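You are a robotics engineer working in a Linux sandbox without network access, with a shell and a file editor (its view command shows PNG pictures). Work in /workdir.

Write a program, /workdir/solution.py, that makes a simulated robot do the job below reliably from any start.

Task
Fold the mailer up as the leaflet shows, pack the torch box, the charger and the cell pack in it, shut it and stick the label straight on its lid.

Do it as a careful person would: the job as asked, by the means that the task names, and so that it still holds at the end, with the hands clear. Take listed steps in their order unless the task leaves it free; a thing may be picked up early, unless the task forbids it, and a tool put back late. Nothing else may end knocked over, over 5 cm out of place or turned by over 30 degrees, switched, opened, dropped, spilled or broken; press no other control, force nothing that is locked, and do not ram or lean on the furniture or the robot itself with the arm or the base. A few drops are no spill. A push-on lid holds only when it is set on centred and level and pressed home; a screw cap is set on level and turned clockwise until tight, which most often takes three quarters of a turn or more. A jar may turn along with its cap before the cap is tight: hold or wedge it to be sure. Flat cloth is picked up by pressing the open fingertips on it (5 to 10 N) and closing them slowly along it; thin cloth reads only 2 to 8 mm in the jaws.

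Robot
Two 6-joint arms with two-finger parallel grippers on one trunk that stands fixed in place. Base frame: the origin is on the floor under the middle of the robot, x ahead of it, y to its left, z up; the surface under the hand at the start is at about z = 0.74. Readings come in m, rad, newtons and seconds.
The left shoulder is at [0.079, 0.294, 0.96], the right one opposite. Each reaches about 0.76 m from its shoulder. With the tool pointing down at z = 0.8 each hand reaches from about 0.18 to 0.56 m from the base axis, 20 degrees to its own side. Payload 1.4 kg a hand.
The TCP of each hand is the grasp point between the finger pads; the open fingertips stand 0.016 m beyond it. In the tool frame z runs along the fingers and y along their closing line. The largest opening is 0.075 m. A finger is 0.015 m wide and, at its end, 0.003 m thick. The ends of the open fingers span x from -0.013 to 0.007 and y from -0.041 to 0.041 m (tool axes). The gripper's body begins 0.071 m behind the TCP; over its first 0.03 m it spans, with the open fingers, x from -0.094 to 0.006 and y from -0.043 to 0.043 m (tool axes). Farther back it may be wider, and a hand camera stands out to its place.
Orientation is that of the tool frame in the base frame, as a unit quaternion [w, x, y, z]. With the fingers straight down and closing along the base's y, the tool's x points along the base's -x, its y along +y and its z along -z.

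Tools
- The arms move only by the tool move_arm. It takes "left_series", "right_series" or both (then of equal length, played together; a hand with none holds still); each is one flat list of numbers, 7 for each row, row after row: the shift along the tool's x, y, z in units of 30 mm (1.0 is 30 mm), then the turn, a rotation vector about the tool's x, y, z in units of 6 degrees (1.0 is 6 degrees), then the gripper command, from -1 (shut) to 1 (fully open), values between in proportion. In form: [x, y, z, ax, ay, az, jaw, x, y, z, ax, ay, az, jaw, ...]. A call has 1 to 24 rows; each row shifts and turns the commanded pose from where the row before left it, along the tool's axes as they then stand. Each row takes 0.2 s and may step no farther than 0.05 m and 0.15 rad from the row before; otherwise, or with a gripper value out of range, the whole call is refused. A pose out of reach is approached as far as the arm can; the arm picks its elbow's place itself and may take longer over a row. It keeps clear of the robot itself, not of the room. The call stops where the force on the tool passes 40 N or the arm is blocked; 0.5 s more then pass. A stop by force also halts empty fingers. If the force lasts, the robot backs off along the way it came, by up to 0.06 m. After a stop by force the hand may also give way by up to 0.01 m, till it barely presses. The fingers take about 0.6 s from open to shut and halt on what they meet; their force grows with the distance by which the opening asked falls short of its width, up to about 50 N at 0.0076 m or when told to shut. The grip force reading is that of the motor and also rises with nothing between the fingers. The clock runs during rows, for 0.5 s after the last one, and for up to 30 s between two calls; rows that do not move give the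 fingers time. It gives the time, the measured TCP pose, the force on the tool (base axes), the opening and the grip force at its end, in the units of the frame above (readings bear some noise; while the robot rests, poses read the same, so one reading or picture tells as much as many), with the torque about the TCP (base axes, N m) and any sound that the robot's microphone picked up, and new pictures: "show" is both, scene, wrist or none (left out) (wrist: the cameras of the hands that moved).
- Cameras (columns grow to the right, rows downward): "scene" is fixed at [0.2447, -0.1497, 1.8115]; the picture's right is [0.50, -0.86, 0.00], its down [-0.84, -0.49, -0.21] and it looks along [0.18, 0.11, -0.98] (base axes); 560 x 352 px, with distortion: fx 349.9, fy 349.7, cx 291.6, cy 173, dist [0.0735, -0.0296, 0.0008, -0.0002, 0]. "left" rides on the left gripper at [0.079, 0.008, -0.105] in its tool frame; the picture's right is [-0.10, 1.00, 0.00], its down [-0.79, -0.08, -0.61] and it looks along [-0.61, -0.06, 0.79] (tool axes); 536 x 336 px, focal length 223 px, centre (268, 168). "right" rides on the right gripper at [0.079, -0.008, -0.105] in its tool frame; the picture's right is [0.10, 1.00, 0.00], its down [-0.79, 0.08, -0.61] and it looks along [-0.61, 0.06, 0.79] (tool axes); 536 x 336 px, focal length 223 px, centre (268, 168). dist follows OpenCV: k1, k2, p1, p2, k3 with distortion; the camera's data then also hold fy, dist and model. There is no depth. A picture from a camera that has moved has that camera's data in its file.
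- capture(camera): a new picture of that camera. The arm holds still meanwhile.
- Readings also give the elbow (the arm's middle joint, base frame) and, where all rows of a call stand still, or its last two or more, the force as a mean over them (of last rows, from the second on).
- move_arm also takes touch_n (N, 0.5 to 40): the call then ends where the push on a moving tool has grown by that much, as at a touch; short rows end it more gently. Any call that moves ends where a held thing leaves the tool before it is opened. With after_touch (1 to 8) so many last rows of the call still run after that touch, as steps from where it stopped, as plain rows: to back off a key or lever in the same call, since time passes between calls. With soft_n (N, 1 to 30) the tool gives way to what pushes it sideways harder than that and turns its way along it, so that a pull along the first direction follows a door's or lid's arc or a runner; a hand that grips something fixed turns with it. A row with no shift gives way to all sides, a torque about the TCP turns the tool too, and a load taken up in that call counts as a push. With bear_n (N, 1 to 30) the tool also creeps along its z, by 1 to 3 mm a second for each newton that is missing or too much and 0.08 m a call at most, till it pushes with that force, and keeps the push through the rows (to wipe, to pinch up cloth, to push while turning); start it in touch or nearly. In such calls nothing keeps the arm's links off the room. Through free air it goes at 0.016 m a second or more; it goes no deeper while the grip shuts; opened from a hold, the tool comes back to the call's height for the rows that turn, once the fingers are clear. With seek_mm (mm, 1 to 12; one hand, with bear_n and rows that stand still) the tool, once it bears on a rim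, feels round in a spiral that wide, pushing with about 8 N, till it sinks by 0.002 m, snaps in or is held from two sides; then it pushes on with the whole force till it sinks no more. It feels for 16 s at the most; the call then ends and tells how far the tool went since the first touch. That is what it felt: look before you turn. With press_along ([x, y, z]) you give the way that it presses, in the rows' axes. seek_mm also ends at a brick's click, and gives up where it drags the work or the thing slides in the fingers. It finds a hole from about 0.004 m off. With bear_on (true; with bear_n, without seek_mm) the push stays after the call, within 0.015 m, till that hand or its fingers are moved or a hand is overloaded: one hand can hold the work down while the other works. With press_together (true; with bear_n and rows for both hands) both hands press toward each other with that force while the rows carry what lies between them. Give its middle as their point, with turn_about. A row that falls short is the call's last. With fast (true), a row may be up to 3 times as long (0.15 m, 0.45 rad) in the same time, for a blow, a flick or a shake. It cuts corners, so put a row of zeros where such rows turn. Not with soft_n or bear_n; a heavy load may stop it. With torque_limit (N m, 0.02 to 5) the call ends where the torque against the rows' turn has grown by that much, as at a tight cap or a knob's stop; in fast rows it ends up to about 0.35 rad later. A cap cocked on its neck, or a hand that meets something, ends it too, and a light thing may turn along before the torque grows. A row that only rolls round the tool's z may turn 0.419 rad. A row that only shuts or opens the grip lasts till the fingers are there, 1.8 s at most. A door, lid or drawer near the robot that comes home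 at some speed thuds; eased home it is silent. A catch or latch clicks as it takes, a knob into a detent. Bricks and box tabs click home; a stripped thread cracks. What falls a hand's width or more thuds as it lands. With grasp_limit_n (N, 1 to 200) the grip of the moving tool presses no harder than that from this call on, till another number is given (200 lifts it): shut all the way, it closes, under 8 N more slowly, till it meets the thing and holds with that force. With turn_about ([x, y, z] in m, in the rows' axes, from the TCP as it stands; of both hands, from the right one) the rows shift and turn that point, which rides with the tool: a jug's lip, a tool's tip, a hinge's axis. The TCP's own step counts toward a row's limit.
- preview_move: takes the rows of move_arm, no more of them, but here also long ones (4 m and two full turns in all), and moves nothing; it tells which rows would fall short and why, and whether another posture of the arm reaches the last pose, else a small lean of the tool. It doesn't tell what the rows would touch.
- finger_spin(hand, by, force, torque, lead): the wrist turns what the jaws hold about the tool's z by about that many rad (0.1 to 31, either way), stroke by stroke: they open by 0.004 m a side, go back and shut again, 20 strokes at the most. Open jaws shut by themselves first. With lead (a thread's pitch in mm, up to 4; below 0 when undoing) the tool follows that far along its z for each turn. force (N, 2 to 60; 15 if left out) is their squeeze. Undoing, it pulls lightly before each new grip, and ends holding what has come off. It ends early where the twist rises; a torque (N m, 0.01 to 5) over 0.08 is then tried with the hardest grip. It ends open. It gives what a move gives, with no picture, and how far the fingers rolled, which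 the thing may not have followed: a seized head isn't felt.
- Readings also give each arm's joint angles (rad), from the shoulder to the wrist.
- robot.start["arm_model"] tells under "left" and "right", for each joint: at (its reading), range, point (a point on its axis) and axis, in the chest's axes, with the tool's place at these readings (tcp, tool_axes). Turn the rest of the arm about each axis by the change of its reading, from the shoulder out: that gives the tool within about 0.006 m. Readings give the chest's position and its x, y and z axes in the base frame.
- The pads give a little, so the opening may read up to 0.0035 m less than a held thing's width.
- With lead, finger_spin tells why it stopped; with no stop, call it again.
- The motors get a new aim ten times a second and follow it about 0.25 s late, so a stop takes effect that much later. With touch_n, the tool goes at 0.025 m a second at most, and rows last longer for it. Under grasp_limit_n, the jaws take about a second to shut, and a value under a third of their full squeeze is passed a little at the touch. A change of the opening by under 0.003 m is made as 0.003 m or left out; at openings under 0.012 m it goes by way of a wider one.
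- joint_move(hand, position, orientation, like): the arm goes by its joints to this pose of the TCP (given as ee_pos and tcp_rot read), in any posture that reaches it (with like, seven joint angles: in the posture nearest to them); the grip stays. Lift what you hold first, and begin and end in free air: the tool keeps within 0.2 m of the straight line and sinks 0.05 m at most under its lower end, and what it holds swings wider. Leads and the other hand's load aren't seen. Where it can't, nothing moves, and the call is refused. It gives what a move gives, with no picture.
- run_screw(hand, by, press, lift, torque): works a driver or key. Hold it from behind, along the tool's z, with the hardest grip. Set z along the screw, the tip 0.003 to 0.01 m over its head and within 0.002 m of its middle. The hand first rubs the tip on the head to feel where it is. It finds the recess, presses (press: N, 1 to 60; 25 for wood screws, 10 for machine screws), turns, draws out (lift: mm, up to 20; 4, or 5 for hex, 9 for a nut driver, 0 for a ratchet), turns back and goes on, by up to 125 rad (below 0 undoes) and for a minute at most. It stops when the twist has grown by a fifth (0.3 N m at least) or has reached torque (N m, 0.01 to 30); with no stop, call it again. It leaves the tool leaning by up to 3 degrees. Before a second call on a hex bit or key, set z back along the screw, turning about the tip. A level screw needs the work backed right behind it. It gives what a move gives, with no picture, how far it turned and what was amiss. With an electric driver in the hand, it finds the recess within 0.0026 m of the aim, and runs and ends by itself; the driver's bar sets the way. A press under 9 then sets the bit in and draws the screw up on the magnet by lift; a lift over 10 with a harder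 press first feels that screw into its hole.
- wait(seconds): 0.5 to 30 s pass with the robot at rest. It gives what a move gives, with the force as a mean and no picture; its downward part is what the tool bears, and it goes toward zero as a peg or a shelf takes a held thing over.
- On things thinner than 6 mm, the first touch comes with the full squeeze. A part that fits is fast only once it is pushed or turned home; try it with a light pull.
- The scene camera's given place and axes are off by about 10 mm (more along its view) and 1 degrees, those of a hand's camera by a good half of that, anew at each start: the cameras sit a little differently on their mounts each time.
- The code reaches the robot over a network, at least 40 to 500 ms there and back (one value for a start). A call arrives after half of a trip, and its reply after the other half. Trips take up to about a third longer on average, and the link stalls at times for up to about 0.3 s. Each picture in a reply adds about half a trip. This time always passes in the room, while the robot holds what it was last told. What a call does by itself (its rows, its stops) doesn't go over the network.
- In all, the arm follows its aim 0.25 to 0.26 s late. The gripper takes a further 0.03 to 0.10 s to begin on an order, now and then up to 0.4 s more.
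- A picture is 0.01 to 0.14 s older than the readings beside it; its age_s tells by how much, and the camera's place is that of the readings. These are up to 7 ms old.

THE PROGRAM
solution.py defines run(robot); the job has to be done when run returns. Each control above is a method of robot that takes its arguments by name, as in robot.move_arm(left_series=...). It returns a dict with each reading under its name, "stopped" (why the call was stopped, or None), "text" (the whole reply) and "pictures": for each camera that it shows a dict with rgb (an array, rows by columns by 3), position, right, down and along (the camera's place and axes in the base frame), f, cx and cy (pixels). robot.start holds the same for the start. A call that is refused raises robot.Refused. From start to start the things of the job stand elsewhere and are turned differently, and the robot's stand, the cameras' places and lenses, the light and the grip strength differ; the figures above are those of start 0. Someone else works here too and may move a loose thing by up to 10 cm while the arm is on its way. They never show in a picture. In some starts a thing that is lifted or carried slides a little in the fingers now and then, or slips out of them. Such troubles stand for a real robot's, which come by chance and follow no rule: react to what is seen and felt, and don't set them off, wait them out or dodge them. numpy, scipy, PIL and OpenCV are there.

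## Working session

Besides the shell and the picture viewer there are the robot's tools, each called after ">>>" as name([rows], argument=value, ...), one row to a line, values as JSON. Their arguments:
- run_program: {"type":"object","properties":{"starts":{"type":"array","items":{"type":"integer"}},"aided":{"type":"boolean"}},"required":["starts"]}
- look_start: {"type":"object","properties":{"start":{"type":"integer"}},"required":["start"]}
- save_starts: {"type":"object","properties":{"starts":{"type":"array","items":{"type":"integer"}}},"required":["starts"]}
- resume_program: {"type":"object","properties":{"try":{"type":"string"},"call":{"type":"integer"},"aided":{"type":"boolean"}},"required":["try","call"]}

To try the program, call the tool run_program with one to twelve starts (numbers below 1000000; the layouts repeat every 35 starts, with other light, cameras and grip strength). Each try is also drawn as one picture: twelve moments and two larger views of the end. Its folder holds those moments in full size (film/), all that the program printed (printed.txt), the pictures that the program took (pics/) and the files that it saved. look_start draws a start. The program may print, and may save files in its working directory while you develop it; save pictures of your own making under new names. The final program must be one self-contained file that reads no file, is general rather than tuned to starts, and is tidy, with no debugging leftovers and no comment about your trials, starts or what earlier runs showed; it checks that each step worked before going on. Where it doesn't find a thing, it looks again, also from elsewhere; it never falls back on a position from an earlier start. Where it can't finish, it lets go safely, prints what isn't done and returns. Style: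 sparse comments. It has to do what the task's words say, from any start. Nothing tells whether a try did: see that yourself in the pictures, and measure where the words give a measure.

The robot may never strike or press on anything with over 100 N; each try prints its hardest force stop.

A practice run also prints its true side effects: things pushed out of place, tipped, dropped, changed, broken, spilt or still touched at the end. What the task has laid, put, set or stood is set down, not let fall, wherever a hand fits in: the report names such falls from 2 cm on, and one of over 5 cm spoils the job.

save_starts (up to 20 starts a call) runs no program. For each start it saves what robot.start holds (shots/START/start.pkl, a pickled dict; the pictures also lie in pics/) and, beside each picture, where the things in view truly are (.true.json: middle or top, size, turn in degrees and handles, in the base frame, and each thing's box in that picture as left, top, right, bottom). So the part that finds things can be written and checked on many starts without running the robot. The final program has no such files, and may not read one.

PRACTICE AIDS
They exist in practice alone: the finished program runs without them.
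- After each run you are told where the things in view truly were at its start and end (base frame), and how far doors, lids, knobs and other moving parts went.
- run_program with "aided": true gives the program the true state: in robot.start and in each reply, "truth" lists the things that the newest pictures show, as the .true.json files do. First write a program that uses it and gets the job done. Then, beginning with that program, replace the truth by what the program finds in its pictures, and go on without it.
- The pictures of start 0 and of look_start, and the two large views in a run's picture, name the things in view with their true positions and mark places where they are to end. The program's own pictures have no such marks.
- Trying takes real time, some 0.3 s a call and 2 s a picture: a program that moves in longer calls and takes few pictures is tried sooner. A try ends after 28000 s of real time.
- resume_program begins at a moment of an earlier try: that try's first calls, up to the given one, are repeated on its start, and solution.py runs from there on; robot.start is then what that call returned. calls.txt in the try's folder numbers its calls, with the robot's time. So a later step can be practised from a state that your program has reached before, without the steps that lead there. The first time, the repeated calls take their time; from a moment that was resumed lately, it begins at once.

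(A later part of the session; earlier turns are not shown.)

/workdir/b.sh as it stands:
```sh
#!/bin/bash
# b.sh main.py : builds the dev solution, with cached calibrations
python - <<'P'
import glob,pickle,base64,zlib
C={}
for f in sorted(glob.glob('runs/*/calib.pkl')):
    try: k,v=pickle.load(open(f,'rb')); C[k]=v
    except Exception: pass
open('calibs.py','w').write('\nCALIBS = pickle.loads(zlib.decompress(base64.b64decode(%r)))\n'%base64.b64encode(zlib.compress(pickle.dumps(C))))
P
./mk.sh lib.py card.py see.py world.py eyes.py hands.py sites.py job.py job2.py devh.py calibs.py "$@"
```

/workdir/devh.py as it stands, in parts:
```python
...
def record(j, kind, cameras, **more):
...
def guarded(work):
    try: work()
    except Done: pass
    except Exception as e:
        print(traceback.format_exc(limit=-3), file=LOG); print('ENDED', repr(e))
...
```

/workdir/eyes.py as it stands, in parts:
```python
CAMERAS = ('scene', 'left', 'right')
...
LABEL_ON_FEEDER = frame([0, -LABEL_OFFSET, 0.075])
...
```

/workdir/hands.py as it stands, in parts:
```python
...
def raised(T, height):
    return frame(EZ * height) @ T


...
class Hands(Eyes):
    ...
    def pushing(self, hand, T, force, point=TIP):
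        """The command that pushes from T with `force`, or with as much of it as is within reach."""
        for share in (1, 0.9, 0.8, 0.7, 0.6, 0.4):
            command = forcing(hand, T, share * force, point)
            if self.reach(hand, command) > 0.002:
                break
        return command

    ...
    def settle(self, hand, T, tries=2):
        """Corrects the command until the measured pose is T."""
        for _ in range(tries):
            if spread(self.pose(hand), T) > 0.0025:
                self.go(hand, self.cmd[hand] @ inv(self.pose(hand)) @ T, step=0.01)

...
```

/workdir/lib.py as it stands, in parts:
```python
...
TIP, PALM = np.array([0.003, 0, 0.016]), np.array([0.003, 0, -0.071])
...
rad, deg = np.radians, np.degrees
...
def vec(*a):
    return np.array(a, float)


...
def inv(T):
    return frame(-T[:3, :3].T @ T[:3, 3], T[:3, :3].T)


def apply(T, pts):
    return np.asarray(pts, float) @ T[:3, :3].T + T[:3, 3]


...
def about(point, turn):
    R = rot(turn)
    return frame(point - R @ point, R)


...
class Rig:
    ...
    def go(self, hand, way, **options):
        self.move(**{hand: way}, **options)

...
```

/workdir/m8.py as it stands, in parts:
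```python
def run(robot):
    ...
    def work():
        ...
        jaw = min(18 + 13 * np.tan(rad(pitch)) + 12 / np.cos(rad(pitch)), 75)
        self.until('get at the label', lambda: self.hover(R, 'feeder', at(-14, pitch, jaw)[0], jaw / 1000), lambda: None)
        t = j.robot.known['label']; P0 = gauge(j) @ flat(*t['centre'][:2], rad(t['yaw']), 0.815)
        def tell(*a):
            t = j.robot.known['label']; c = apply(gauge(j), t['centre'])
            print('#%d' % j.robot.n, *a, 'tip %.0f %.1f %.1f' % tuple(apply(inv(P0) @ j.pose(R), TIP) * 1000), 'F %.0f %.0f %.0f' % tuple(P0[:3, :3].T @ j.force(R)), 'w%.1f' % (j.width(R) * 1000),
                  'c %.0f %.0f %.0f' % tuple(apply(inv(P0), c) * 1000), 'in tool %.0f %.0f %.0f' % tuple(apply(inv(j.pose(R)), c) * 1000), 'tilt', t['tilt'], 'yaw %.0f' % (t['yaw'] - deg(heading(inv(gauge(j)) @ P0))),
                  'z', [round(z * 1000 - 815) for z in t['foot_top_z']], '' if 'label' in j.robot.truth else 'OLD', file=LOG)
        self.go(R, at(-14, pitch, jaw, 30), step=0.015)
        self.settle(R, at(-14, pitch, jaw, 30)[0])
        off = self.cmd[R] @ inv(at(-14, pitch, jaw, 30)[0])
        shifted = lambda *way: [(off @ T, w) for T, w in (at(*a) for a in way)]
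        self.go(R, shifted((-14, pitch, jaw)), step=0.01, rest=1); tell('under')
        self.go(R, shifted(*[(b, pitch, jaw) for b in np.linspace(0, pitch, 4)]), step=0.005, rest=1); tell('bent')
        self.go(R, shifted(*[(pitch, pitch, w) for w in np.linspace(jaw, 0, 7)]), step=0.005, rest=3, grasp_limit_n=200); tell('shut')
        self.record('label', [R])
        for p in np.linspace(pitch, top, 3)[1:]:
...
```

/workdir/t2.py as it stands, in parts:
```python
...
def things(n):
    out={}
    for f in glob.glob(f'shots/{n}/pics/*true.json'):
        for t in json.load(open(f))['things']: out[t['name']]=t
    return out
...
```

View /workdir/v/a.png

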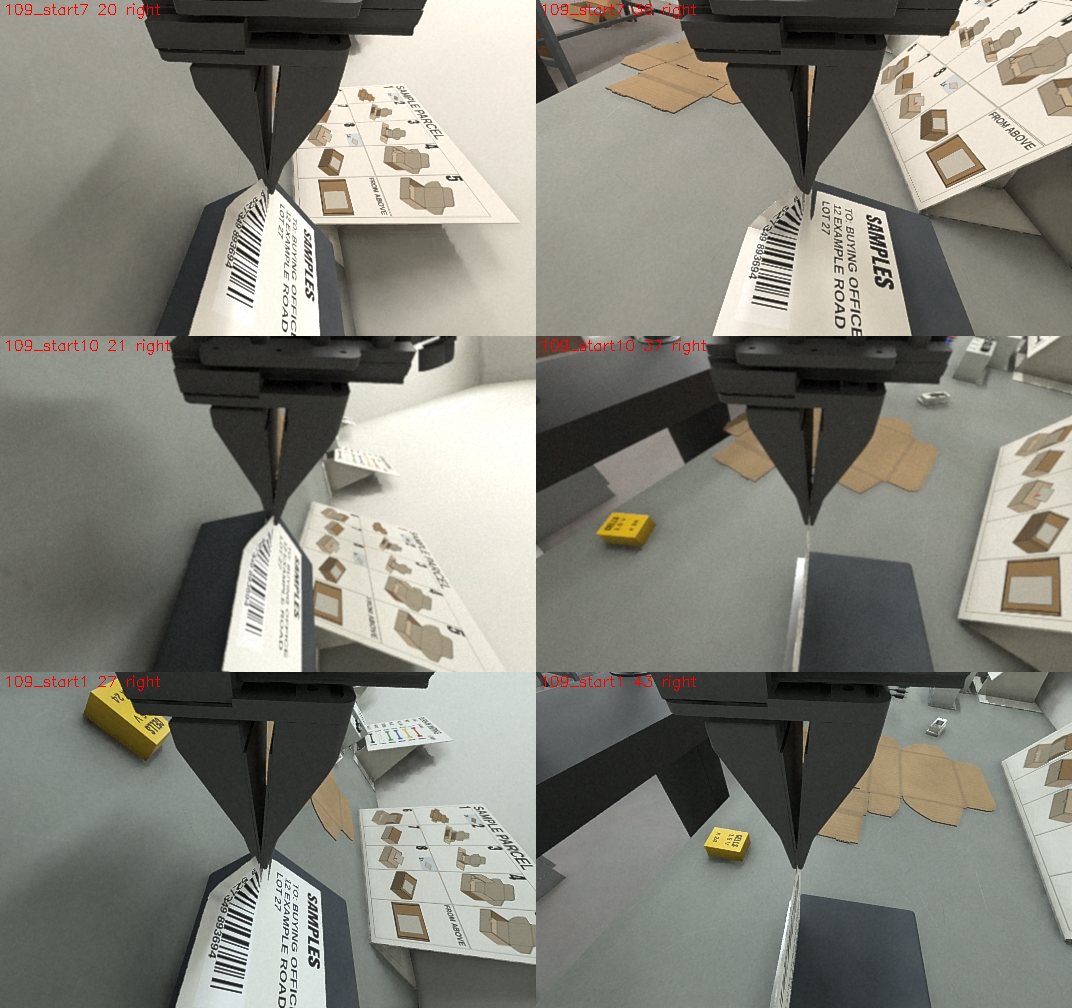

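```bash
cd /workdir && python - <<'E'
s=open('m8.py').read()
a=s.index("        self.go(R, at(-14, pitch, jaw, 30), step=0.015)")
s=s[:a]+'''        depth = DEPTH
        at0 = at
        def at(b, p, jaw=0, back=0): return at0(b, p, jaw, back + 13 - depth)
        self.things['feeder'] = P0 @ inv(LABEL_ON_FEEDER)
        self.go(R, at(-14, pitch, jaw, 30), step=0.015)
        self.settle(R, at(-14, pitch, jaw, 30)[0])
        off = self.cmd[R] @ inv(at(-14, pitch, jaw, 30)[0])
        shifted = lambda *way: [(off @ T, w) for T, w in (at(*a) for a in way)]
        self.go(R, shifted((-14, pitch, jaw)), step=0.01, rest=1); tell('under')
        self.go(R, shifted(*[(b, pitch, jaw) for b in np.linspace(0, pitch, 4)]), step=0.005, rest=1); tell('bent')
        self.go(R, shifted(*[(pitch, pitch, w) for w in np.linspace(jaw, 0, 7)]), step=0.005, rest=3, grasp_limit_n=200); tell('shut')
        self.record('label', [R])
        for p in np.linspace(pitch, top, 3)[1:]:
            self.go(R, off @ at(p, p)[0], step=0.005, rest=1); tell('turn', p)
        T = self.cmd[R]
        A = P0[:3, :3]
        tip = apply(T, TIP)
        def pull(name, F, turn=(0, 0, 0)):
            if j.robot.known['label']['foot_top_z'][1] > 0.815 + 0.04: return
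            self.go(R, self.pushing(R, about(tip, A @ rad(vec(*turn))) @ T, A @ vec(*F)), step=0.004, turn=0.06, rest=2); tell(name)
        for f in (2, 4, 6): pull('up%d' % f, (0, 0, f))
        moves = [('fwd', (0, 6, 5)), ('u+', (5, 0, 5)), ('u-', (-5, 0, 5)), ('rollv+', (0, 0, 6), (0, 15, 0)), ('rollv-', (0, 0, 6), (0, -15, 0)),
                 ('twist+', (0, 0, 6), (0, 0, 15)), ('twist-', (0, 0, 6), (0, 0, -15)), ('back', (0, -6, 5)), ('pitch', (0, 0, 6), (-15, 0, 0))]
        k = int(abs(j.key[0] * 100 + j.key[1] * 100 + j.key[3] * 100) + 0.5) % 3
        for m in moves[3 * k:] + moves[:3 * k]: pull(*m)
        self.record('label', CAMERAS)
        self.go(R, raised(T, 0.08), step=0.004); tell('end')
    guarded(work)
DEPTH = 18
'''
open('m9.py','w').write(s)
E
./b.sh m9.py
```

```text
built
```

>>> run_program(starts=[1,7,11,30,12,2,10,4], aided=true)

```text
start 1: the program ran to its end; ended at 63 s after 30 calls; force stops 0; side effects: sp label is still touched; picture: runs/110_start1/film.png
truly, at the start (base frame, m): mailer middle [0.411, 0.055, 0.741], turned -83.0 degrees; torch box middle [0.312, 0.351, 0.753], turned 141.0 degrees; mailer inside top [0.415, 0.055, 0.743], turned -83.0 degrees; charger middle [0.607, 0.314, 0.751], turned 164.0 degrees; cell pack middle [0.317, -0.252, 0.752], turned -79.0 degrees; label middle [0.479, -0.366, 0.815], turned -77.0 degrees; mailer right front ear middle [0.334, -0.078, 0.741], turned to -0.0 degrees (shut 90.0, open 0.0); mailer right wall top middle [0.43, -0.109, 0.741], turned to 0.0 degrees (shut 90.0, open 0.0); mailer right inner wall middle [0.434, -0.143, 0.741], turned to 0.0 degrees (shut 90.0, open 0.0); mailer right outer wall middle [0.426, -0.075, 0.741], turned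 to 0.0 degrees (shut 90.0, open 0.0); mailer left front ear middle [0.306, 0.166, 0.741], turned to -0.0 degrees (shut 90.0, open 0.0); mailer front wall middle [0.319, 0.044, 0.741], turned to 0.0 degrees (shut 90.0, open 0.0); mailer left outer wall middle [0.396, 0.184, 0.741], turned to 0.0 degrees (shut 90.0, open 0.0); mailer left wall top middle [0.392, 0.218, 0.741], turned to 0.0 degrees (shut 90.0, open 0.0); mailer left inner wall middle [0.388, 0.252, 0.741], turned to 0.0 degrees (shut 90.0, open 0.0); mailer right back ear middle [0.517, -0.056, 0.741], turned to 0.0 degrees (shut 90.0, open 0.0)
truly, at the end (base frame, m): mailer middle [0.411, 0.055, 0.741], turned -83.0 degrees; torch box middle [0.312, 0.351, 0.753], turned 141.0 degrees; mailer inside top [0.415, 0.055, 0.743], turned -83.0 degrees; charger middle [0.607, 0.314, 0.751], turned 164.0 degrees; cell pack middle [0.317, -0.252, 0.752], turned -79.0 degrees; label middle [0.474, -0.353, 0.867], turned -73.0 degrees; label feeder middle [0.514, -0.358, 0.777], turned -77.0 degrees; mailer left inner wall middle [0.388, 0.252, 0.741], turned to 0.0 degrees (shut 90.0, open 0.0); mailer right inner wall middle [0.434, -0.143, 0.741], turned to 0.0 degrees (shut 90.0, open 0.0); mailer left wall top middle [0.392, 0.218, 0.741], turned to 0.0 degrees (shut 90.0, open 0.0); black lead middle [0.374, 0.545, 0.743]; mailer left outer wall middle [0.396, 0.184, 0.741], turned to 0.0 degrees (shut 90.0, open 0.0); mailer left front ear middle [0.306, 0.166, 0.741], turned to -0.0 degrees (shut 90.0, open 0.0); mailer right wall top middle [0.43, -0.109, 0.741], turned to 0.0 degrees (shut 90.0, open 0.0); black plug middle [0.486, 0.517, 0.746], turned -90.0 degrees; mailer right outer wall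 middle [0.426, -0.075, 0.741], turned to 0.0 degrees (shut 90.0, open 0.0)
truly, parts that move: mailer right front ear turns from 90 (shut) to 0 (open) degrees: -0 at the start, -0 to -0 on the way, -0 at the end; mailer right wall top turns from 90 (shut) to 0 (open) degrees: 0 at the start, 0 to 0 on the way, 0 at the end; mailer right inner wall turns from 90 (shut) to 0 (open) degrees: 0 at the start, 0 to 0 on the way, 0 at the end; mailer right outer wall turns from 90 (shut) to 0 (open) degrees: 0 at the start, 0 to 0 on the way, 0 at the end; mailer left front ear turns from 90 (shut) to 0 (open) degrees: -0 at the start, -0 to -0 on the way, -0 at the end; mailer front wall turns from 90 (shut) to 0 (open) degrees: 0 at the start, 0 to 0 on the way, 0 at the end; mailer left outer wall turns from 90 (shut) to 0 (open) degrees: 0 at the start, 0 to 0 on the way, 0 at the end; mailer left wall top turns from 90 (shut) to 0 (open) degrees: 0 at the start, 0 to 0 on the way, 0 at the end

start 7: the program ran to its end; ended at 66 s after 31 calls; force stops 0; side effects: sp label is still touched; picture: runs/110_start7/film.png
truly, at the start (base frame, m): mailer middle [0.445, 0.086, 0.741], turned -103.0 degrees; torch box middle [0.595, 0.38, 0.753], turned -136.0 degrees; mailer inside top [0.449, 0.085, 0.743], turned -103.0 degrees; charger middle [0.378, 0.364, 0.751], turned -20.0 degrees; cell pack middle [0.411, -0.438, 0.752], turned 168.0 degrees; label middle [0.649, -0.372, 0.815], turned -94.0 degrees; mailer front wall middle [0.354, 0.107, 0.741], turned to 0.0 degrees (shut 90.0, open 0.0); mailer left front ear middle [0.384, 0.226, 0.741], turned to -0.0 degrees (shut 90.0, open 0.0); mailer right front ear middle [0.327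, -0.012, 0.741], turned to -0.0 degrees (shut 90.0, open 0.0); mailer left outer wall middle [0.475, 0.212, 0.741], turned to 0.0 degrees (shut 90.0, open 0.0); mailer right outer wall middle [0.415, -0.041, 0.741], turned to 0.0 degrees (shut 90.0, open 0.0); mailer left wall top middle [0.483, 0.246, 0.741], turned to 0.0 degrees (shut 90.0, open 0.0); mailer right wall top middle [0.407, -0.075, 0.741], turned to 0.0 degrees (shut 90.0, open 0.0); mailer left inner wall middle [0.491, 0.28, 0.741], turned to 0.0 degrees (shut 90.0, open 0.0); mailer back wall middle [0.535, 0.064, 0.741], turned to -0.0 degrees (shut 90.0, open 0.0); mailer right inner wall middle [0.399, -0.108, 0.741], turned to 0.0 degrees (shut 90.0, open 0.0)
truly, at the end (base frame, m): mailer middle [0.445, 0.086, 0.741], turned -103.0 degrees; torch box middle [0.595, 0.38, 0.753], turned -136.0 degrees; mailer inside top [0.449, 0.085, 0.743], turned -103.0 degrees; charger middle [0.378, 0.364, 0.751], turned -20.0 degrees; cell pack middle [0.411, -0.438, 0.752], turned 168.0 degrees; label middle [0.634, -0.368, 0.874], turned -96.0 degrees; label feeder middle [0.685, -0.375, 0.777], turned -94.0 degrees; mailer left front ear middle [0.384, 0.226, 0.741], turned to -0.0 degrees (shut 90.0, open 0.0); black lead middle [0.424, 0.545, 0.743]; mailer left inner wall middle [0.491, 0.28, 0.741], turned to 0.0 degrees (shut 90.0, open 0.0); mailer left wall top middle [0.483, 0.246, 0.741], turned to 0.0 degrees (shut 90.0, open 0.0); mailer left outer wall middle [0.475, 0.212, 0.741], turned to 0.0 degrees (shut 90.0, open 0.0); mailer right lid wing middle [0.6, -0.064, 0.741], turned to 0.0 degrees (shut 90.0, open 0.0); mailer front wall middle [0.354, 0.107, 0.741], turned to 0.0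 degrees (shut 90.0, open 0.0); black plug middle [0.536, 0.517, 0.746], turned -90.0 degrees; mailer right back ear middle [0.506, -0.054, 0.741], turned to 0.0 degrees (shut 90.0, open 0.0)
truly, parts that move: mailer front wall turns from 90 (shut) to 0 (open) degrees: 0 at the start, 0 to 0 on the way, 0 at the end; mailer left front ear turns from 90 (shut) to 0 (open) degrees: -0 at the start, -0 to -0 on the way, -0 at the end; mailer right front ear turns from 90 (shut) to 0 (open) degrees: -0 at the start, -0 to -0 on the way, -0 at the end; mailer left outer wall turns from 90 (shut) to 0 (open) degrees: 0 at the start, 0 to 0 on the way, 0 at the end; mailer right outer wall turns from 90 (shut) to 0 (open) degrees: 0 at the start, 0 to 0 on the way, 0 at the end; mailer left wall top turns from 90 (shut) to 0 (open) degrees: 0 at the start, 0 to 0 on the way, 0 at the end; mailer right wall top turns from 90 (shut) to 0 (open) degrees: 0 at the start, 0 to 0 on the way, 0 at the end; mailer left inner wall turns from 90 (shut) to 0 (open) degrees: 0 at the start, 0 to 0 on the way, 0 at the end

start 11: the program ran to its end; ended at 54 s after 32 calls; force stops 0; side effects: sp label is still touched; picture: runs/110_start11/film.png
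truly, at the start (base frame, m): mailer middle [0.429, 0.041, 0.741], turned -9.0 degrees; torch box middle [0.506, 0.418, 0.753], turned -31.0 degrees; mailer inside top [0.43, 0.045, 0.743], turned -9.0 degrees; charger middle [0.261, 0.222, 0.751], turned -99.0 degrees; cell pack middle [0.256, -0.198, 0.752], turned -74.0 degrees; label middle [0.375, -0.282, 0.815], turned -53.0 degrees; mailer left front ear middle [0.294, -0.029, 0.741], turned to -0.0 degrees (shut 90.0, open 0.0); mailer front wall middle [0.414, -0.05, 0.741], turned to 0.0 degrees (shut 90.0, open 0.0); label feeder middle [0.403, -0.261, 0.777], turned -53.0 degrees; mailer left back ear middle [0.324, 0.152, 0.741], turned to 0.0 degrees (shut 90.0, open 0.0); mailer left lid wing middle [0.351, 0.242, 0.741], turned to 0.0 degrees (shut 90.0, open 0.0); mailer left wall top middle [0.267, 0.068, 0.741], turned to 0.0 degrees (shut 90.0, open 0.0); mailer left outer wall middle [0.301, 0.063, 0.741], turned to 0.0 degrees (shut 90.0, open 0.0); mailer left inner wall middle [0.233, 0.074, 0.741], turned to 0.0 degrees (shut 90.0, open 0.0); mailer back wall middle [0.445, 0.133, 0.741], turned to -0.0 degrees (shut 90.0, open 0.0); mailer right front ear middle [0.535, -0.069, 0.741], turned to -0.0 degrees (shut 90.0, open 0.0)
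truly, at the end (base frame, m): mailer middle [0.429, 0.041, 0.741], turned -9.0 degrees; torch box middle [0.506, 0.418, 0.753], turned -31.0 degrees; mailer inside top [0.43, 0.045, 0.743], turned -9.0 degrees; charger middle [0.261, 0.222, 0.751], turned -99.0 degrees; cell pack middle [0.256, -0.198, 0.752], turned -74.0 degrees; label middle [0.358, -0.291, 0.874], turned -53.0 degrees; label feeder middle [0.403, -0.261, 0.777], turned -53.0 degrees; mailer left lid wing middle [0.351, 0.242, 0.741], turned to 0.0 degrees (shut 90.0, open 0.0); mailer tuck flap middle [0.474, 0.31, 0.741], turned to -0.0 degrees (shut 90.0, open 0.0); mailer front wall middle [0.414, -0.05, 0.741], turned to 0.0 degrees (shut 90.0, open 0.0); mailer lid middle [0.46, 0.223, 0.741], turned to -0.0 degrees (shut 90.0, open 0.0); mailer left back ear middle [0.324, 0.152, 0.741], turned to 0.0 degrees (shut 90.0, open 0.0); mailer left front ear middle [0.294, -0.029, 0.741], turned to -0.0 degrees (shut 90.0, open 0.0); mailer right front ear middle [0.535, -0.069, 0.741], turned to -0.0 degrees (shut 90.0, open 0.0); mailer back wall middle [0.445, 0.133, 0.741], turned to -0.0 degrees (shut 90.0, open 0.0); black lead middle [0.324, 0.645, 0.743]
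truly, parts that move: mailer left front ear turns from 90 (shut) to 0 (open) degrees: -0 at the start, -0 to -0 on the way, -0 at the end; mailer front wall turns from 90 (shut) to 0 (open) degrees: 0 at the start, 0 to 0 on the way, 0 at the end; mailer left back ear turns from 90 (shut) to 0 (open) degrees: 0 at the start, 0 to 0 on the way, 0 at the end; mailer left lid wing turns from 90 (shut) to 0 (open) degrees: 0 at the start, 0 to 0 on the way, 0 at the end; mailer left wall top turns from 90 (shut) to 0 (open) degrees: 0 at the start, 0 to 0 on the way, 0 at the end; mailer left outer wall turns from 90 (shut) to 0 (open) degrees: 0 at the start, 0 to 0 on the way, 0 at the end; mailer left inner wall turns from 90 (shut) to 0 (open) degrees: 0 at the start, 0 to 0 on the way, 0 at the end; mailer back wall turns from 90 (shut) to 0 (open) degrees: -0 at the start, -0 to -0 on the way, -0 at the end

start 30: the program ran to its end; ended at 64 s after 29 calls; force stops 0; side effects: sp label is still touched; picture: runs/110_start30/film.png
truly, at the start (base frame, m): mailer middle [0.409, 0.148, 0.741], turned -97.0 degrees; torch box middle [0.331, 0.424, 0.753], turned -79.0 degrees; mailer inside top [0.413, 0.148, 0.743], turned -97.0 degrees; charger middle [0.572, 0.35, 0.751], turned 95.0 degrees; cell pack middle [0.336, -0.206, 0.752], turned 104.0 degrees; label middle [0.587, -0.102, 0.815], turned -101.0 degrees; mailer left front ear middle [0.332, 0.28, 0.741], turned to -0.0 degrees (shut 90.0, open 0.0); mailer left outer wall middle [0.424, 0.277, 0.741], turned to 0.0 degrees (shut 90.0, open 0.0); mailer right front ear middle [0.304, 0.037, 0.741], turned to -0.0 degrees (shut 90.0, open 0.0); mailer left wall top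 middle [0.428, 0.312, 0.741], turned to 0.0 degrees (shut 90.0, open 0.0); mailer front wall middle [0.317, 0.159, 0.741], turned to 0.0 degrees (shut 90.0, open 0.0); mailer left inner wall middle [0.432, 0.346, 0.741], turned to 0.0 degrees (shut 90.0, open 0.0); mailer right inner wall middle [0.386, -0.05, 0.741], turned to 0.0 degrees (shut 90.0, open 0.0); mailer right wall top middle [0.39, -0.016, 0.741], turned to 0.0 degrees (shut 90.0, open 0.0); mailer right outer wall middle [0.394, 0.019, 0.741], turned to 0.0 degrees (shut 90.0, open 0.0); mailer left back ear middle [0.514, 0.259, 0.741], turned to 0.0 degrees (shut 90.0, open 0.0)
truly, at the end (base frame, m): mailer middle [0.409, 0.148, 0.741], turned -97.0 degrees; torch box middle [0.331, 0.424, 0.753], turned -79.0 degrees; mailer inside top [0.413, 0.148, 0.743], turned -97.0 degrees; charger middle [0.572, 0.35, 0.751], turned 95.0 degrees; cell pack middle [0.336, -0.206, 0.752], turned 104.0 degrees; label middle [0.576, -0.106, 0.878], turned -104.0 degrees; label feeder middle [0.622, -0.109, 0.777], turned -101.0 degrees; mailer right lid wing middle [0.581, 0.017, 0.741], turned to 0.0 degrees (shut 90.0, open 0.0); mailer right back ear middle [0.486, 0.016, 0.741], turned to 0.0 degrees (shut 90.0, open 0.0); mailer left front ear middle [0.332, 0.28, 0.741], turned to -0.0 degrees (shut 90.0, open 0.0); mailer left inner wall middle [0.432, 0.346, 0.741], turned to 0.0 degrees (shut 90.0, open 0.0); mailer left wall top middle [0.428, 0.312, 0.741], turned to 0.0 degrees (shut 90.0, open 0.0); mailer left outer wall middle [0.424, 0.277, 0.741], turned to 0.0 degrees (shut 90.0, open 0.0); mailer right inner wall middle [0.386, -0.05, 0.741], turned to 0.0 degrees (shut 90.0, open 0.0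); mailer right wall top middle [0.39, -0.016, 0.741], turned to 0.0 degrees (shut 90.0, open 0.0); mailer lid middle [0.592, 0.127, 0.741], turned to -0.0 degrees (shut 90.0, open 0.0)
truly, parts that move: mailer left front ear turns from 90 (shut) to 0 (open) degrees: -0 at the start, -0 to -0 on the way, -0 at the end; mailer left outer wall turns from 90 (shut) to 0 (open) degrees: 0 at the start, 0 to 0 on the way, 0 at the end; mailer right front ear turns from 90 (shut) to 0 (open) degrees: -0 at the start, -0 to -0 on the way, -0 at the end; mailer left wall top turns from 90 (shut) to 0 (open) degrees: 0 at the start, 0 to 0 on the way, 0 at the end; mailer front wall turns from 90 (shut) to 0 (open) degrees: 0 at the start, 0 to 0 on the way, 0 at the end; mailer left inner wall turns from 90 (shut) to 0 (open) degrees: 0 at the start, 0 to 0 on the way, 0 at the end; mailer right inner wall turns from 90 (shut) to 0 (open) degrees: 0 at the start, 0 to 0 on the way, 0 at the end; mailer right wall top turns from 90 (shut) to 0 (open) degrees: 0 at the start, 0 to 0 on the way, 0 at the end

start 12: the program ran to its end; ended at 53 s after 29 calls; force stops 0; side effects: sp label is still touched; picture: runs/110_start12/film.png
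truly, at the start (base frame, m): mailer middle [0.386, -0.015, 0.741], turned -125.0 degrees; torch box middle [0.362, 0.207, 0.753], turned 105.0 degrees; mailer inside top [0.39, -0.017, 0.743], turned -125.0 degrees; charger middle [0.484, 0.337, 0.751], turned 22.0 degrees; cell pack middle [0.343, -0.346, 0.752], turned -154.0 degrees; label middle [0.567, -0.434, 0.815], turned -69.0 degrees; mailer right back ear middle [0.392, -0.167, 0.741], turned to 0.0 degrees (shut 90.0, open 0.0); mailer right wall top middle [0.292, -0.15, 0.741], turned to 0.0 degrees (shut 90.0, open 0.0); mailer left front ear middle [0.381, 0.138, 0.741], turned to -0.0 degrees (shut 90.0, open 0.0); mailer right inner wall middle [0.273, -0.178, 0.741], turned to 0.0 degrees (shut 90.0, open 0.0); mailer right outer wall middle [0.312, -0.121, 0.741], turned to 0.0 degrees (shut 90.0, open 0.0); mailer front wall middle [0.31, 0.038, 0.741], turned to 0.0 degrees (shut 90.0, open 0.0); mailer right lid wing middle [0.476, -0.211, 0.741], turned to 0.0 degrees (shut 90.0, open 0.0); mailer left outer wall middle [0.46, 0.092, 0.741], turned to 0.0 degrees (shut 90.0, open 0.0); mailer right front ear middle [0.241, -0.063, 0.741], turned to -0.0 degrees (shut 90.0, open 0.0); mailer left wall top middle [0.48, 0.121, 0.741], turned to 0.0 degrees (shut 90.0, open 0.0)
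truly, at the end (base frame, m): mailer middle [0.386, -0.015, 0.741], turned -125.0 degrees; torch box middle [0.362, 0.207, 0.753], turned 105.0 degrees; mailer inside top [0.39, -0.017, 0.743], turned -125.0 degrees; charger middle [0.484, 0.337, 0.751], turned 22.0 degrees; cell pack middle [0.343, -0.346, 0.752], turned -154.0 degrees; label middle [0.567, -0.434, 0.866], turned -64.0 degrees; label feeder middle [0.6, -0.421, 0.777], turned -69.0 degrees; black lead middle [0.374, 0.495, 0.743]; mailer right lid wing middle [0.476, -0.211, 0.741], turned to 0.0 degrees (shut 90.0, open 0.0); black plug middle [0.486, 0.467, 0.746], turned -90.0 degrees; mailer left front ear middle [0.381, 0.138, 0.741], turned to -0.0 degrees (shut 90.0, open 0.0); mailer tuck flap middle [0.61, -0.17, 0.741], turned to -0.0 degrees (shut 90.0, open 0.0); black plug middle [0.486, 0.523, 0.746], turned -90.0 degrees; mailer right back ear middle [0.392, -0.167, 0.741], turned to 0.0 degrees (shut 90.0, open 0.0); mailer lid middle [0.538, -0.12, 0.741], turned to -0.0 degrees (shut 90.0, open 0.0); mailer left inner wall middle [0.5, 0.149, 0.741], turned to 0.0 degrees (shut 90.0, open 0.0)
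truly, parts that move: mailer right back ear turns from 90 (shut) to 0 (open) degrees: 0 at the start, 0 to 0 on the way, 0 at the end; mailer right wall top turns from 90 (shut) to 0 (open) degrees: 0 at the start, 0 to 0 on the way, 0 at the end; mailer left front ear turns from 90 (shut) to 0 (open) degrees: -0 at the start, -0 to -0 on the way, -0 at the end; mailer right inner wall turns from 90 (shut) to 0 (open) degrees: 0 at the start, 0 to 0 on the way, 0 at the end; mailer right outer wall turns from 90 (shut) to 0 (open) degrees: 0 at the start, 0 to 0 on the way, 0 at the end; mailer front wall turns from 90 (shut) to 0 (open) degrees: 0 at the start, 0 to 0 on the way, 0 at the end; mailer right lid wing turns from 90 (shut) to 0 (open) degrees: 0 at the start, 0 to 0 on the way, 0 at the end; mailer left outer wall turns from 90 (shut) to 0 (open) degrees: 0 at the start, 0 to 0 on the way, 0 at the end

start 2: the program ran to its end; ended at 64 s after 36 calls; force stops 0; side effects: sp label is still touched; picture: runs/110_start2/film.png
truly, at the start (base frame, m): mailer middle [0.336, 0.163, 0.741], turned -119.0 degrees; torch box middle [0.293, 0.424, 0.753], turned 32.0 degrees; mailer inside top [0.339, 0.161, 0.743], turned -119.0 degrees; charger middle [0.584, 0.303, 0.751], turned -155.0 degrees; cell pack middle [0.312, -0.197, 0.752], turned -94.0 degrees; label middle [0.456, -0.188, 0.815], turned -117.0 degrees; mailer right inner wall middle [0.239, -0.012, 0.741], turned to 0.0 degrees (shut 90.0, open 0.0); mailer right wall top middle [0.256, 0.018, 0.741], turned to 0.0 degrees (shut 90.0, open 0.0); mailer left front ear middle [0.315, 0.314, 0.741], turned to -0.0 degrees (shut 90.0, open 0.0); mailer front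 wall middle [0.255, 0.207, 0.741], turned to 0.0 degrees (shut 90.0, open 0.0); mailer right outer wall middle [0.273, 0.049, 0.741], turned to 0.0 degrees (shut 90.0, open 0.0); mailer right back ear middle [0.357, 0.011, 0.741], turned to 0.0 degrees (shut 90.0, open 0.0); mailer left outer wall middle [0.399, 0.276, 0.741], turned to 0.0 degrees (shut 90.0, open 0.0); mailer left wall top middle [0.416, 0.307, 0.741], turned to 0.0 degrees (shut 90.0, open 0.0); mailer right front ear middle [0.196, 0.1, 0.741], turned to -0.0 degrees (shut 90.0, open 0.0); mailer left inner wall middle [0.432, 0.337, 0.741], turned to 0.0 degrees (shut 90.0, open 0.0)
truly, at the end (base frame, m): mailer middle [0.336, 0.163, 0.741], turned -119.0 degrees; torch box middle [0.293, 0.424, 0.753], turned 32.0 degrees; mailer inside top [0.339, 0.161, 0.743], turned -119.0 degrees; charger middle [0.584, 0.303, 0.751], turned -155.0 degrees; cell pack middle [0.312, -0.197, 0.752], turned -94.0 degrees; label middle [0.444, -0.18, 0.867], turned -117.0 degrees; label feeder middle [0.488, -0.205, 0.777], turned -117.0 degrees; mailer left front ear middle [0.315, 0.314, 0.741], turned to -0.0 degrees (shut 90.0, open 0.0); mailer right lid wing middle [0.445, -0.024, 0.741], turned to 0.0 degrees (shut 90.0, open 0.0); mailer left wall top middle [0.416, 0.307, 0.741], turned to 0.0 degrees (shut 90.0, open 0.0); mailer left outer wall middle [0.399, 0.276, 0.741], turned to 0.0 degrees (shut 90.0, open 0.0); mailer left inner wall middle [0.432, 0.337, 0.741], turned to 0.0 degrees (shut 90.0, open 0.0); mailer right back ear middle [0.357, 0.011, 0.741], turned to 0.0 degrees (shut 90.0, open 0.0); mailer front wall middle [0.255, 0.207, 0.741], turned to 0.0 degrees (shut 90.0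, open 0.0); mailer tuck flap middle [0.574, 0.031, 0.741], turned to -0.0 degrees (shut 90.0, open 0.0); mailer lid middle [0.497, 0.073, 0.741], turned to -0.0 degrees (shut 90.0, open 0.0)
truly, parts that move: mailer right inner wall turns from 90 (shut) to 0 (open) degrees: 0 at the start, 0 to 0 on the way, 0 at the end; mailer right wall top turns from 90 (shut) to 0 (open) degrees: 0 at the start, 0 to 0 on the way, 0 at the end; mailer left front ear turns from 90 (shut) to 0 (open) degrees: -0 at the start, -0 to -0 on the way, -0 at the end; mailer front wall turns from 90 (shut) to 0 (open) degrees: 0 at the start, 0 to 0 on the way, 0 at the end; mailer right outer wall turns from 90 (shut) to 0 (open) degrees: 0 at the start, 0 to 0 on the way, 0 at the end; mailer right back ear turns from 90 (shut) to 0 (open) degrees: 0 at the start, 0 to 0 on the way, 0 at the end; mailer left outer wall turns from 90 (shut) to 0 (open) degrees: 0 at the start, 0 to 0 on the way, 0 at the end; mailer left wall top turns from 90 (shut) to 0 (open) degrees: 0 at the start, 0 to 0 on the way, 0 at the end

start 10: the program ran to its end; ended at 65 s after 34 calls; force stops 0; side effects: sp label is still touched; picture: runs/110_start10/film.png
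truly, at the start (base frame, m): mailer middle [0.285, 0.095, 0.741], turned -91.0 degrees; torch box middle [0.4, 0.493, 0.753], turned 12.0 degrees; mailer inside top [0.289, 0.095, 0.743], turned -91.0 degrees; charger middle [0.52, 0.38, 0.751], turned -40.0 degrees; cell pack middle [0.265, -0.315, 0.752], turned 119.0 degrees; label middle [0.544, -0.272, 0.815], turned -62.0 degrees; mailer right wall top middle [0.282, -0.07, 0.741], turned to 0.0 degrees (shut 90.0, open 0.0); mailer right inner wall middle [0.282, -0.104, 0.741], turned to 0.0 degrees (shut 90.0, open 0.0); mailer right outer wall middle [0.283, -0.035, 0.741], turned to 0.0 degrees (shut 90.0, open 0.0); mailer right back ear middle [0.375, -0.029, 0.741], turned to 0.0 degrees (shut 90.0, open 0.0); mailer right front ear middle [0.191, -0.025, 0.741], turned to -0.0 degrees (shut 90.0, open 0.0); mailer right lid wing middle [0.469, -0.019, 0.741], turned to 0.0 degrees (shut 90.0, open 0.0); mailer back wall middle [0.379, 0.093, 0.741], turned to -0.0 degrees (shut 90.0, open 0.0); mailer left outer wall middle [0.288, 0.225, 0.741], turned to 0.0 degrees (shut 90.0, open 0.0); mailer left wall top middle [0.289, 0.26, 0.741], turned to 0.0 degrees (shut 90.0, open 0.0); mailer left front ear middle [0.196, 0.219, 0.741], turned to -0.0 degrees (shut 90.0, open 0.0)
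truly, at the end (base frame, m): mailer middle [0.285, 0.095, 0.741], turned -91.0 degrees; torch box middle [0.4, 0.493, 0.753], turned 12.0 degrees; mailer inside top [0.289, 0.095, 0.743], turned -91.0 degrees; charger middle [0.52, 0.38, 0.751], turned -40.0 degrees; cell pack middle [0.265, -0.315, 0.752], turned 119.0 degrees; label middle [0.531, -0.276, 0.869], turned -63.0 degrees; label feeder middle [0.575, -0.256, 0.777], turned -62.0 degrees; mailer left inner wall middle [0.289, 0.294, 0.741], turned to 0.0 degrees (shut 90.0, open 0.0); mailer left wall top middle [0.289, 0.26, 0.741], turned to 0.0 degrees (shut 90.0, open 0.0); mailer left outer wall middle [0.288, 0.225, 0.741], turned to 0.0 degrees (shut 90.0, open 0.0); mailer left back ear middle [0.379, 0.216, 0.741], turned to 0.0 degrees (shut 90.0, open 0.0); mailer left front ear middle [0.196, 0.219, 0.741], turned to -0.0 degrees (shut 90.0, open 0.0); mailer right lid wing middle [0.469, -0.019, 0.741], turned to 0.0 degrees (shut 90.0, open 0.0); mailer left lid wing middle [0.473, 0.202, 0.741], turned to 0.0 degrees (shut 90.0, open 0.0); mailer right back ear middle [0.375, -0.029, 0.741], turned to 0.0 degrees (shut 90.0, open 0.0); mailer right inner wall middle [0.282, -0.104, 0.741], turned to 0.0 degrees (shut 90.0, open 0.0)
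truly, parts that move: mailer right wall top turns from 90 (shut) to 0 (open) degrees: 0 at the start, 0 to 0 on the way, 0 at the end; mailer right inner wall turns from 90 (shut) to 0 (open) degrees: 0 at the start, 0 to 0 on the way, 0 at the end; mailer right outer wall turns from 90 (shut) to 0 (open) degrees: 0 at the start, 0 to 0 on the way, 0 at the end; mailer right back ear turns from 90 (shut) to 0 (open) degrees: 0 at the start, 0 to 0 on the way, 0 at the end; mailer right front ear turns from 90 (shut) to 0 (open) degrees: -0 at the start, -0 to -0 on the way, -0 at the end; mailer right lid wing turns from 90 (shut) to 0 (open) degrees: 0 at the start, 0 to 0 on the way, 0 at the end; mailer back wall turns from 90 (shut) to 0 (open) degrees: -0 at the start, -0 to -0 on the way, -0 at the end; mailer left outer wall turns from 90 (shut) to 0 (open) degrees: 0 at the start, 0 to 0 on the way, 0 at the end

start 4: the program ran to its end; ended at 62 s after 31 calls; force stops 0; side effects: sp label is still touched; picture: runs/110_start4/film.png
truly, at the start (base frame, m): mailer middle [0.496, 0.15, 0.741], turned 121.0 degrees; torch box middle [0.302, 0.296, 0.753], turned -10.0 degrees; mailer inside top [0.493, 0.148, 0.743], turned 121.0 degrees; charger middle [0.577, 0.391, 0.751], turned -52.0 degrees; cell pack middle [0.285, -0.137, 0.752], turned 34.0 degrees; label middle [0.506, -0.225, 0.815], turned -78.0 degrees; mailer tuck flap middle [0.262, 0.011, 0.741], turned to -0.0 degrees (shut 90.0, open 0.0); mailer right back ear middle [0.355, 0.208, 0.741], turned to 0.0 degrees (shut 90.0, open 0.0); mailer lid middle [0.338, 0.056, 0.741], turned to -0.0 degrees (shut 90.0, open 0.0); mailer left lid wing middle [0.393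, -0.04, 0.741], turned to 0.0 degrees (shut 90.0, open 0.0); mailer right lid wing middle [0.28, 0.15, 0.741], turned to 0.0 degrees (shut 90.0, open 0.0); mailer right inner wall middle [0.394, 0.321, 0.741], turned to 0.0 degrees (shut 90.0, open 0.0); mailer right wall top middle [0.412, 0.292, 0.741], turned to 0.0 degrees (shut 90.0, open 0.0); mailer right outer wall middle [0.43, 0.262, 0.741], turned to 0.0 degrees (shut 90.0, open 0.0); mailer back wall middle [0.416, 0.102, 0.741], turned to -0.0 degrees (shut 90.0, open 0.0); mailer left back ear middle [0.48, -0.002, 0.741], turned to 0.0 degrees (shut 90.0, open 0.0)
truly, at the end (base frame, m): mailer middle [0.496, 0.15, 0.741], turned 121.0 degrees; torch box middle [0.302, 0.296, 0.753], turned -10.0 degrees; mailer inside top [0.493, 0.148, 0.743], turned 121.0 degrees; charger middle [0.577, 0.391, 0.751], turned -52.0 degrees; cell pack middle [0.285, -0.137, 0.752], turned 34.0 degrees; label middle [0.496, -0.221, 0.869], turned -75.0 degrees; label feeder middle [0.541, -0.217, 0.777], turned -78.0 degrees; mailer right inner wall middle [0.394, 0.321, 0.741], turned to 0.0 degrees (shut 90.0, open 0.0); mailer right wall top middle [0.412, 0.292, 0.741], turned to 0.0 degrees (shut 90.0, open 0.0); mailer right outer wall middle [0.43, 0.262, 0.741], turned to 0.0 degrees (shut 90.0, open 0.0); mailer left lid wing middle [0.393, -0.04, 0.741], turned to 0.0 degrees (shut 90.0, open 0.0); mailer right back ear middle [0.355, 0.208, 0.741], turned to 0.0 degrees (shut 90.0, open 0.0); mailer left back ear middle [0.48, -0.002, 0.741], turned to 0.0 degrees (shut 90.0, open 0.0); mailer left inner wall middle [0.598, -0.021, 0.741], turned to 0.0 degrees (shut 90.0, open 0.0); mailer right front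 ear middle [0.512, 0.302, 0.741], turned to -0.0 degrees (shut 90.0, open 0.0); mailer left wall top middle [0.58, 0.008, 0.741], turned to 0.0 degrees (shut 90.0, open 0.0)
truly, parts that move: mailer tuck flap turns from 90 (shut) to 0 (open) degrees: -0 at the start, -0 to -0 on the way, -0 at the end; mailer right back ear turns from 90 (shut) to 0 (open) degrees: 0 at the start, 0 to 0 on the way, 0 at the end; mailer lid turns from 90 (shut) to 0 (open) degrees: -0 at the start, -0 to -0 on the way, -0 at the end; mailer left lid wing turns from 90 (shut) to 0 (open) degrees: 0 at the start, 0 to 0 on the way, 0 at the end; mailer right lid wing turns from 90 (shut) to 0 (open) degrees: 0 at the start, 0 to 0 on the way, 0 at the end; mailer right inner wall turns from 90 (shut) to 0 (open) degrees: 0 at the start, 0 to 0 on the way, 0 at the end; mailer right wall top turns from 90 (shut) to 0 (open) degrees: 0 at the start, 0 to 0 on the way, 0 at the end; mailer right outer wall turns from 90 (shut) to 0 (open) degrees: 0 at the start, 0 to 0 on the way, 0 at the end
```

```bash
cd /workdir && for d in runs/110_start*; do echo -n "${d#runs/110_} "; python - $d <<'E'
import sys,re
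rows=[]
for l in open(sys.argv[1]+'/log.txt'):
    m=re.match(r'#\d+ ([\w+-]+) ?([\d.]*) tip (\S+) (\S+) (\S+) F (\S+) (\S+) (\S+) w\S+ c (\S+) (\S+) (\S+) .*tilt (\S+) yaw \S+ z \[(\S+), (\S+)\]',l)
    if m: rows.append(m.groups())
out=[]
for r in rows[2:]:
    if r[0]=='turn' and r is not rows[4]: continue
    out.append('%s z%.0f F%s cv%s top%s|'%(r[0],float(r[4]),r[7],r[9],r[13]))
print(' '.join(out))
E
done
```

```text
start1 shut z12 F0 cv4 top23| turn z14 F-0 cv4 top32| up2 z15 F-0 cv4 top32| up4 z16 F-1 cv4 top32| up6 z16 F-2 cv4 top33| twist- z26 F-0 cv2 top42| end z88 F-1 cv-2 top104|
start10 shut z8 F3 cv1 top14| turn z16 F1 cv6 top32| up2 z17 F-1 cv6 top32| up4 z18 F0 cv6 top32| up6 z19 F-2 cv6 top33| fwd z48 F-0 cv66 top61| end z89 F-1 cv-13 top104|
start11 shut z12 F3 cv6 top31| turn z12 F1 cv7 top32| up2 z13 F-0 cv7 top32| up4 z14 F0 cv7 top35| up6 z16 F-2 cv7 top39| rollv+ z20 F-0 cv7 top44| end z90 F-1 cv-18 top110|
start12 shut z10 F2 cv2 top19| turn z15 F0 cv5 top32| up2 z16 F0 cv5 top32| up4 z18 F-1 cv5 top33| up6 z20 F-2 cv5 top35| rollv+ z31 F-0 cv5 top46| end z89 F-0 cv0 top101|
start2 shut z10 F2 cv1 top19| turn z15 F1 cv3 top32| up2 z16 F2 cv3 top32| up4 z16 F-1 cv3 top32| up6 z17 F-2 cv3 top32| twist- z21 F-0 cv4 top36| back z23 F-1 cv3 top39| pitch z28 F-1 cv3 top43| end z89 F-0 cv-15 top103|
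start30 shut z10 F1 cv0 top19| turn z15 F-1 cv0 top32| up2 z16 F-1 cv0 top32| up4 z18 F-2 cv0 top32| up6 z20 F-2 cv0 top32| fwd z68 F-1 cv56 top77| end z96 F-1 cv-10 top114|
start4 shut z9 F3 cv3 top19| turn z13 F-0 cv3 top32| up2 z14 F-1 cv3 top32| up4 z15 F-2 cv3 top33| up6 z20 F-1 cv4 top38| twist- z26 F-2 cv4 top43| end z92 F-1 cv-9 top109|
start7 shut z10 F0 cv1 top19| turn z15 F-0 cv1 top31| up2 z16 F-0 cv1 top31| up4 z17 F-2 cv1 top31| up6 z20 F-2 cv1 top31| rollv+ z23 F-0 cv1 top38| rollv- z41 F-0 cv7 top56| end z93 F-0 cv-16 top106|
```

```bash
cd /workdir && for d in runs/110_start*; do echo -n "${d#runs/110_} "; grep -h ' label (' $d/log.txt | cut -d'|' -f1 | cut -d' ' -f3-6 | tr '\n' ' '; grep -h ' end tip' $d/log.txt | sed 's/.* c /c /'; done; cat dev.py | head -30
```

```text
start1 (-1, 0) 45 88 c -14 -2 52 in tool 20 -16 53 tilt 60 yaw 5 z [0, 104] 
start10 (-1, 0) 25 88 c -3 -13 54 in tool 31 -1 51 tilt 88 yaw -1 z [5, 104] 
start11 (-1, -10) 72 88 c -4 -18 59 in tool 24 0 51 tilt 87 yaw 0 z [8, 110] 
start12 (-1, -20) 35 88 c 0 0 51 in tool 15 -15 62 tilt 71 yaw 5 z [0, 101] 
start2 (-1, 10) 35 88 c -1 -15 52 in tool 37 2 47 tilt 91 yaw 0 z [1, 103] 
start30 (-1, 30) 35 80 c 6 -10 63 in tool 53 0 26 tilt 82 yaw -3 z [13, 114] 
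start4 (-1, 10) 35 88 c -6 -9 54 in tool 36 -7 49 tilt 83 yaw 3 z [0, 109] 
start7 (-1, 10) 35 72 c -3 -16 59 in tool 38 8 43 tilt 77 yaw -2 z [12, 106] 
import json,pickle,glob,sys,os,time
os.environ['OMP_NUM_THREADS']=os.environ['OPENBLAS_NUM_THREADS']='1'
for _f in ('lib.py','card.py','see.py'): exec(compile(open(_f).read(),_f,'exec'))
np.set_printoptions(precision=4,suppress=True,linewidth=170)
def load(f):
    p=json.load(open(f[:-4]+'.json')); p['rgb']=cv2.imread(f)[:,:,::-1].copy()
    for k in ('position','right','down','along'): p[k]=np.array(p[k])
    return p
def records(path):
    with open(path,'rb') as f:
        while True:
            try: yield pickle.load(f)
            except (EOFError,pickle.UnpicklingError): break
def replies(run):
    out=list(records(f'runs/{run}/replies.pkl'))
    for r in out:
        for p in r['pictures'].values(): p['rgb']=cv2.imdecode(p['rgb'],1)
    return out
def truth(r): return {t['name']:t for t in (r['truth']['things'] if isinstance(r['truth'],dict) else r['truth'])}
def trueM(r):
    t=truth(r)['mailer']; return flat(*t['centre'][:2],rad(t['yaw']))
def overlay(shot,G=None):
    im=np.uint8(shot.rgb-1)[:,:,::-1].copy()
    if G is not None:
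        panel,X,px,n,free=shot.edges(G)
        if len(panel):
            d,w=shot.seek(px,n,free,3)
            for p,r,ww,f in zip(px,d,w,free): cv2.circle(im,tuple(int(round(v)) for v in p),1,((0,255,0) if f else (0,255,255)) if ww and abs(r)<1.5 else (0,0,255) if f else (255,0,0),-1)
    return im
def sheet(ims,cols,name='v/m.png',scale=1):
```

```bash
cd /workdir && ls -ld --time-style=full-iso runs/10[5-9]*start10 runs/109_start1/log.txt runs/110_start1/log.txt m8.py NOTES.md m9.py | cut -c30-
```

```text
5 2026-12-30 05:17:30.666953306 +0000 NOTES.md
2 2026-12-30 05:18:43.786950022 +0000 m8.py
5 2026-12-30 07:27:29.348458460 +0000 m9.py
6 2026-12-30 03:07:19.311304105 +0000 runs/105_start10
6 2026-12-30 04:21:38.563103845 +0000 runs/106_start10
6 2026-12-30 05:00:53.046998108 +0000 runs/107_start10
6 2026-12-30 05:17:12.118954139 +0000 runs/108_start10
0 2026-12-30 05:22:35.378939621 +0000 runs/109_start1/log.txt
6 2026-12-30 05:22:32.850939735 +0000 runs/109_start10
7 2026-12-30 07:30:33.698594797 +0000 runs/110_start1/log.txt
```

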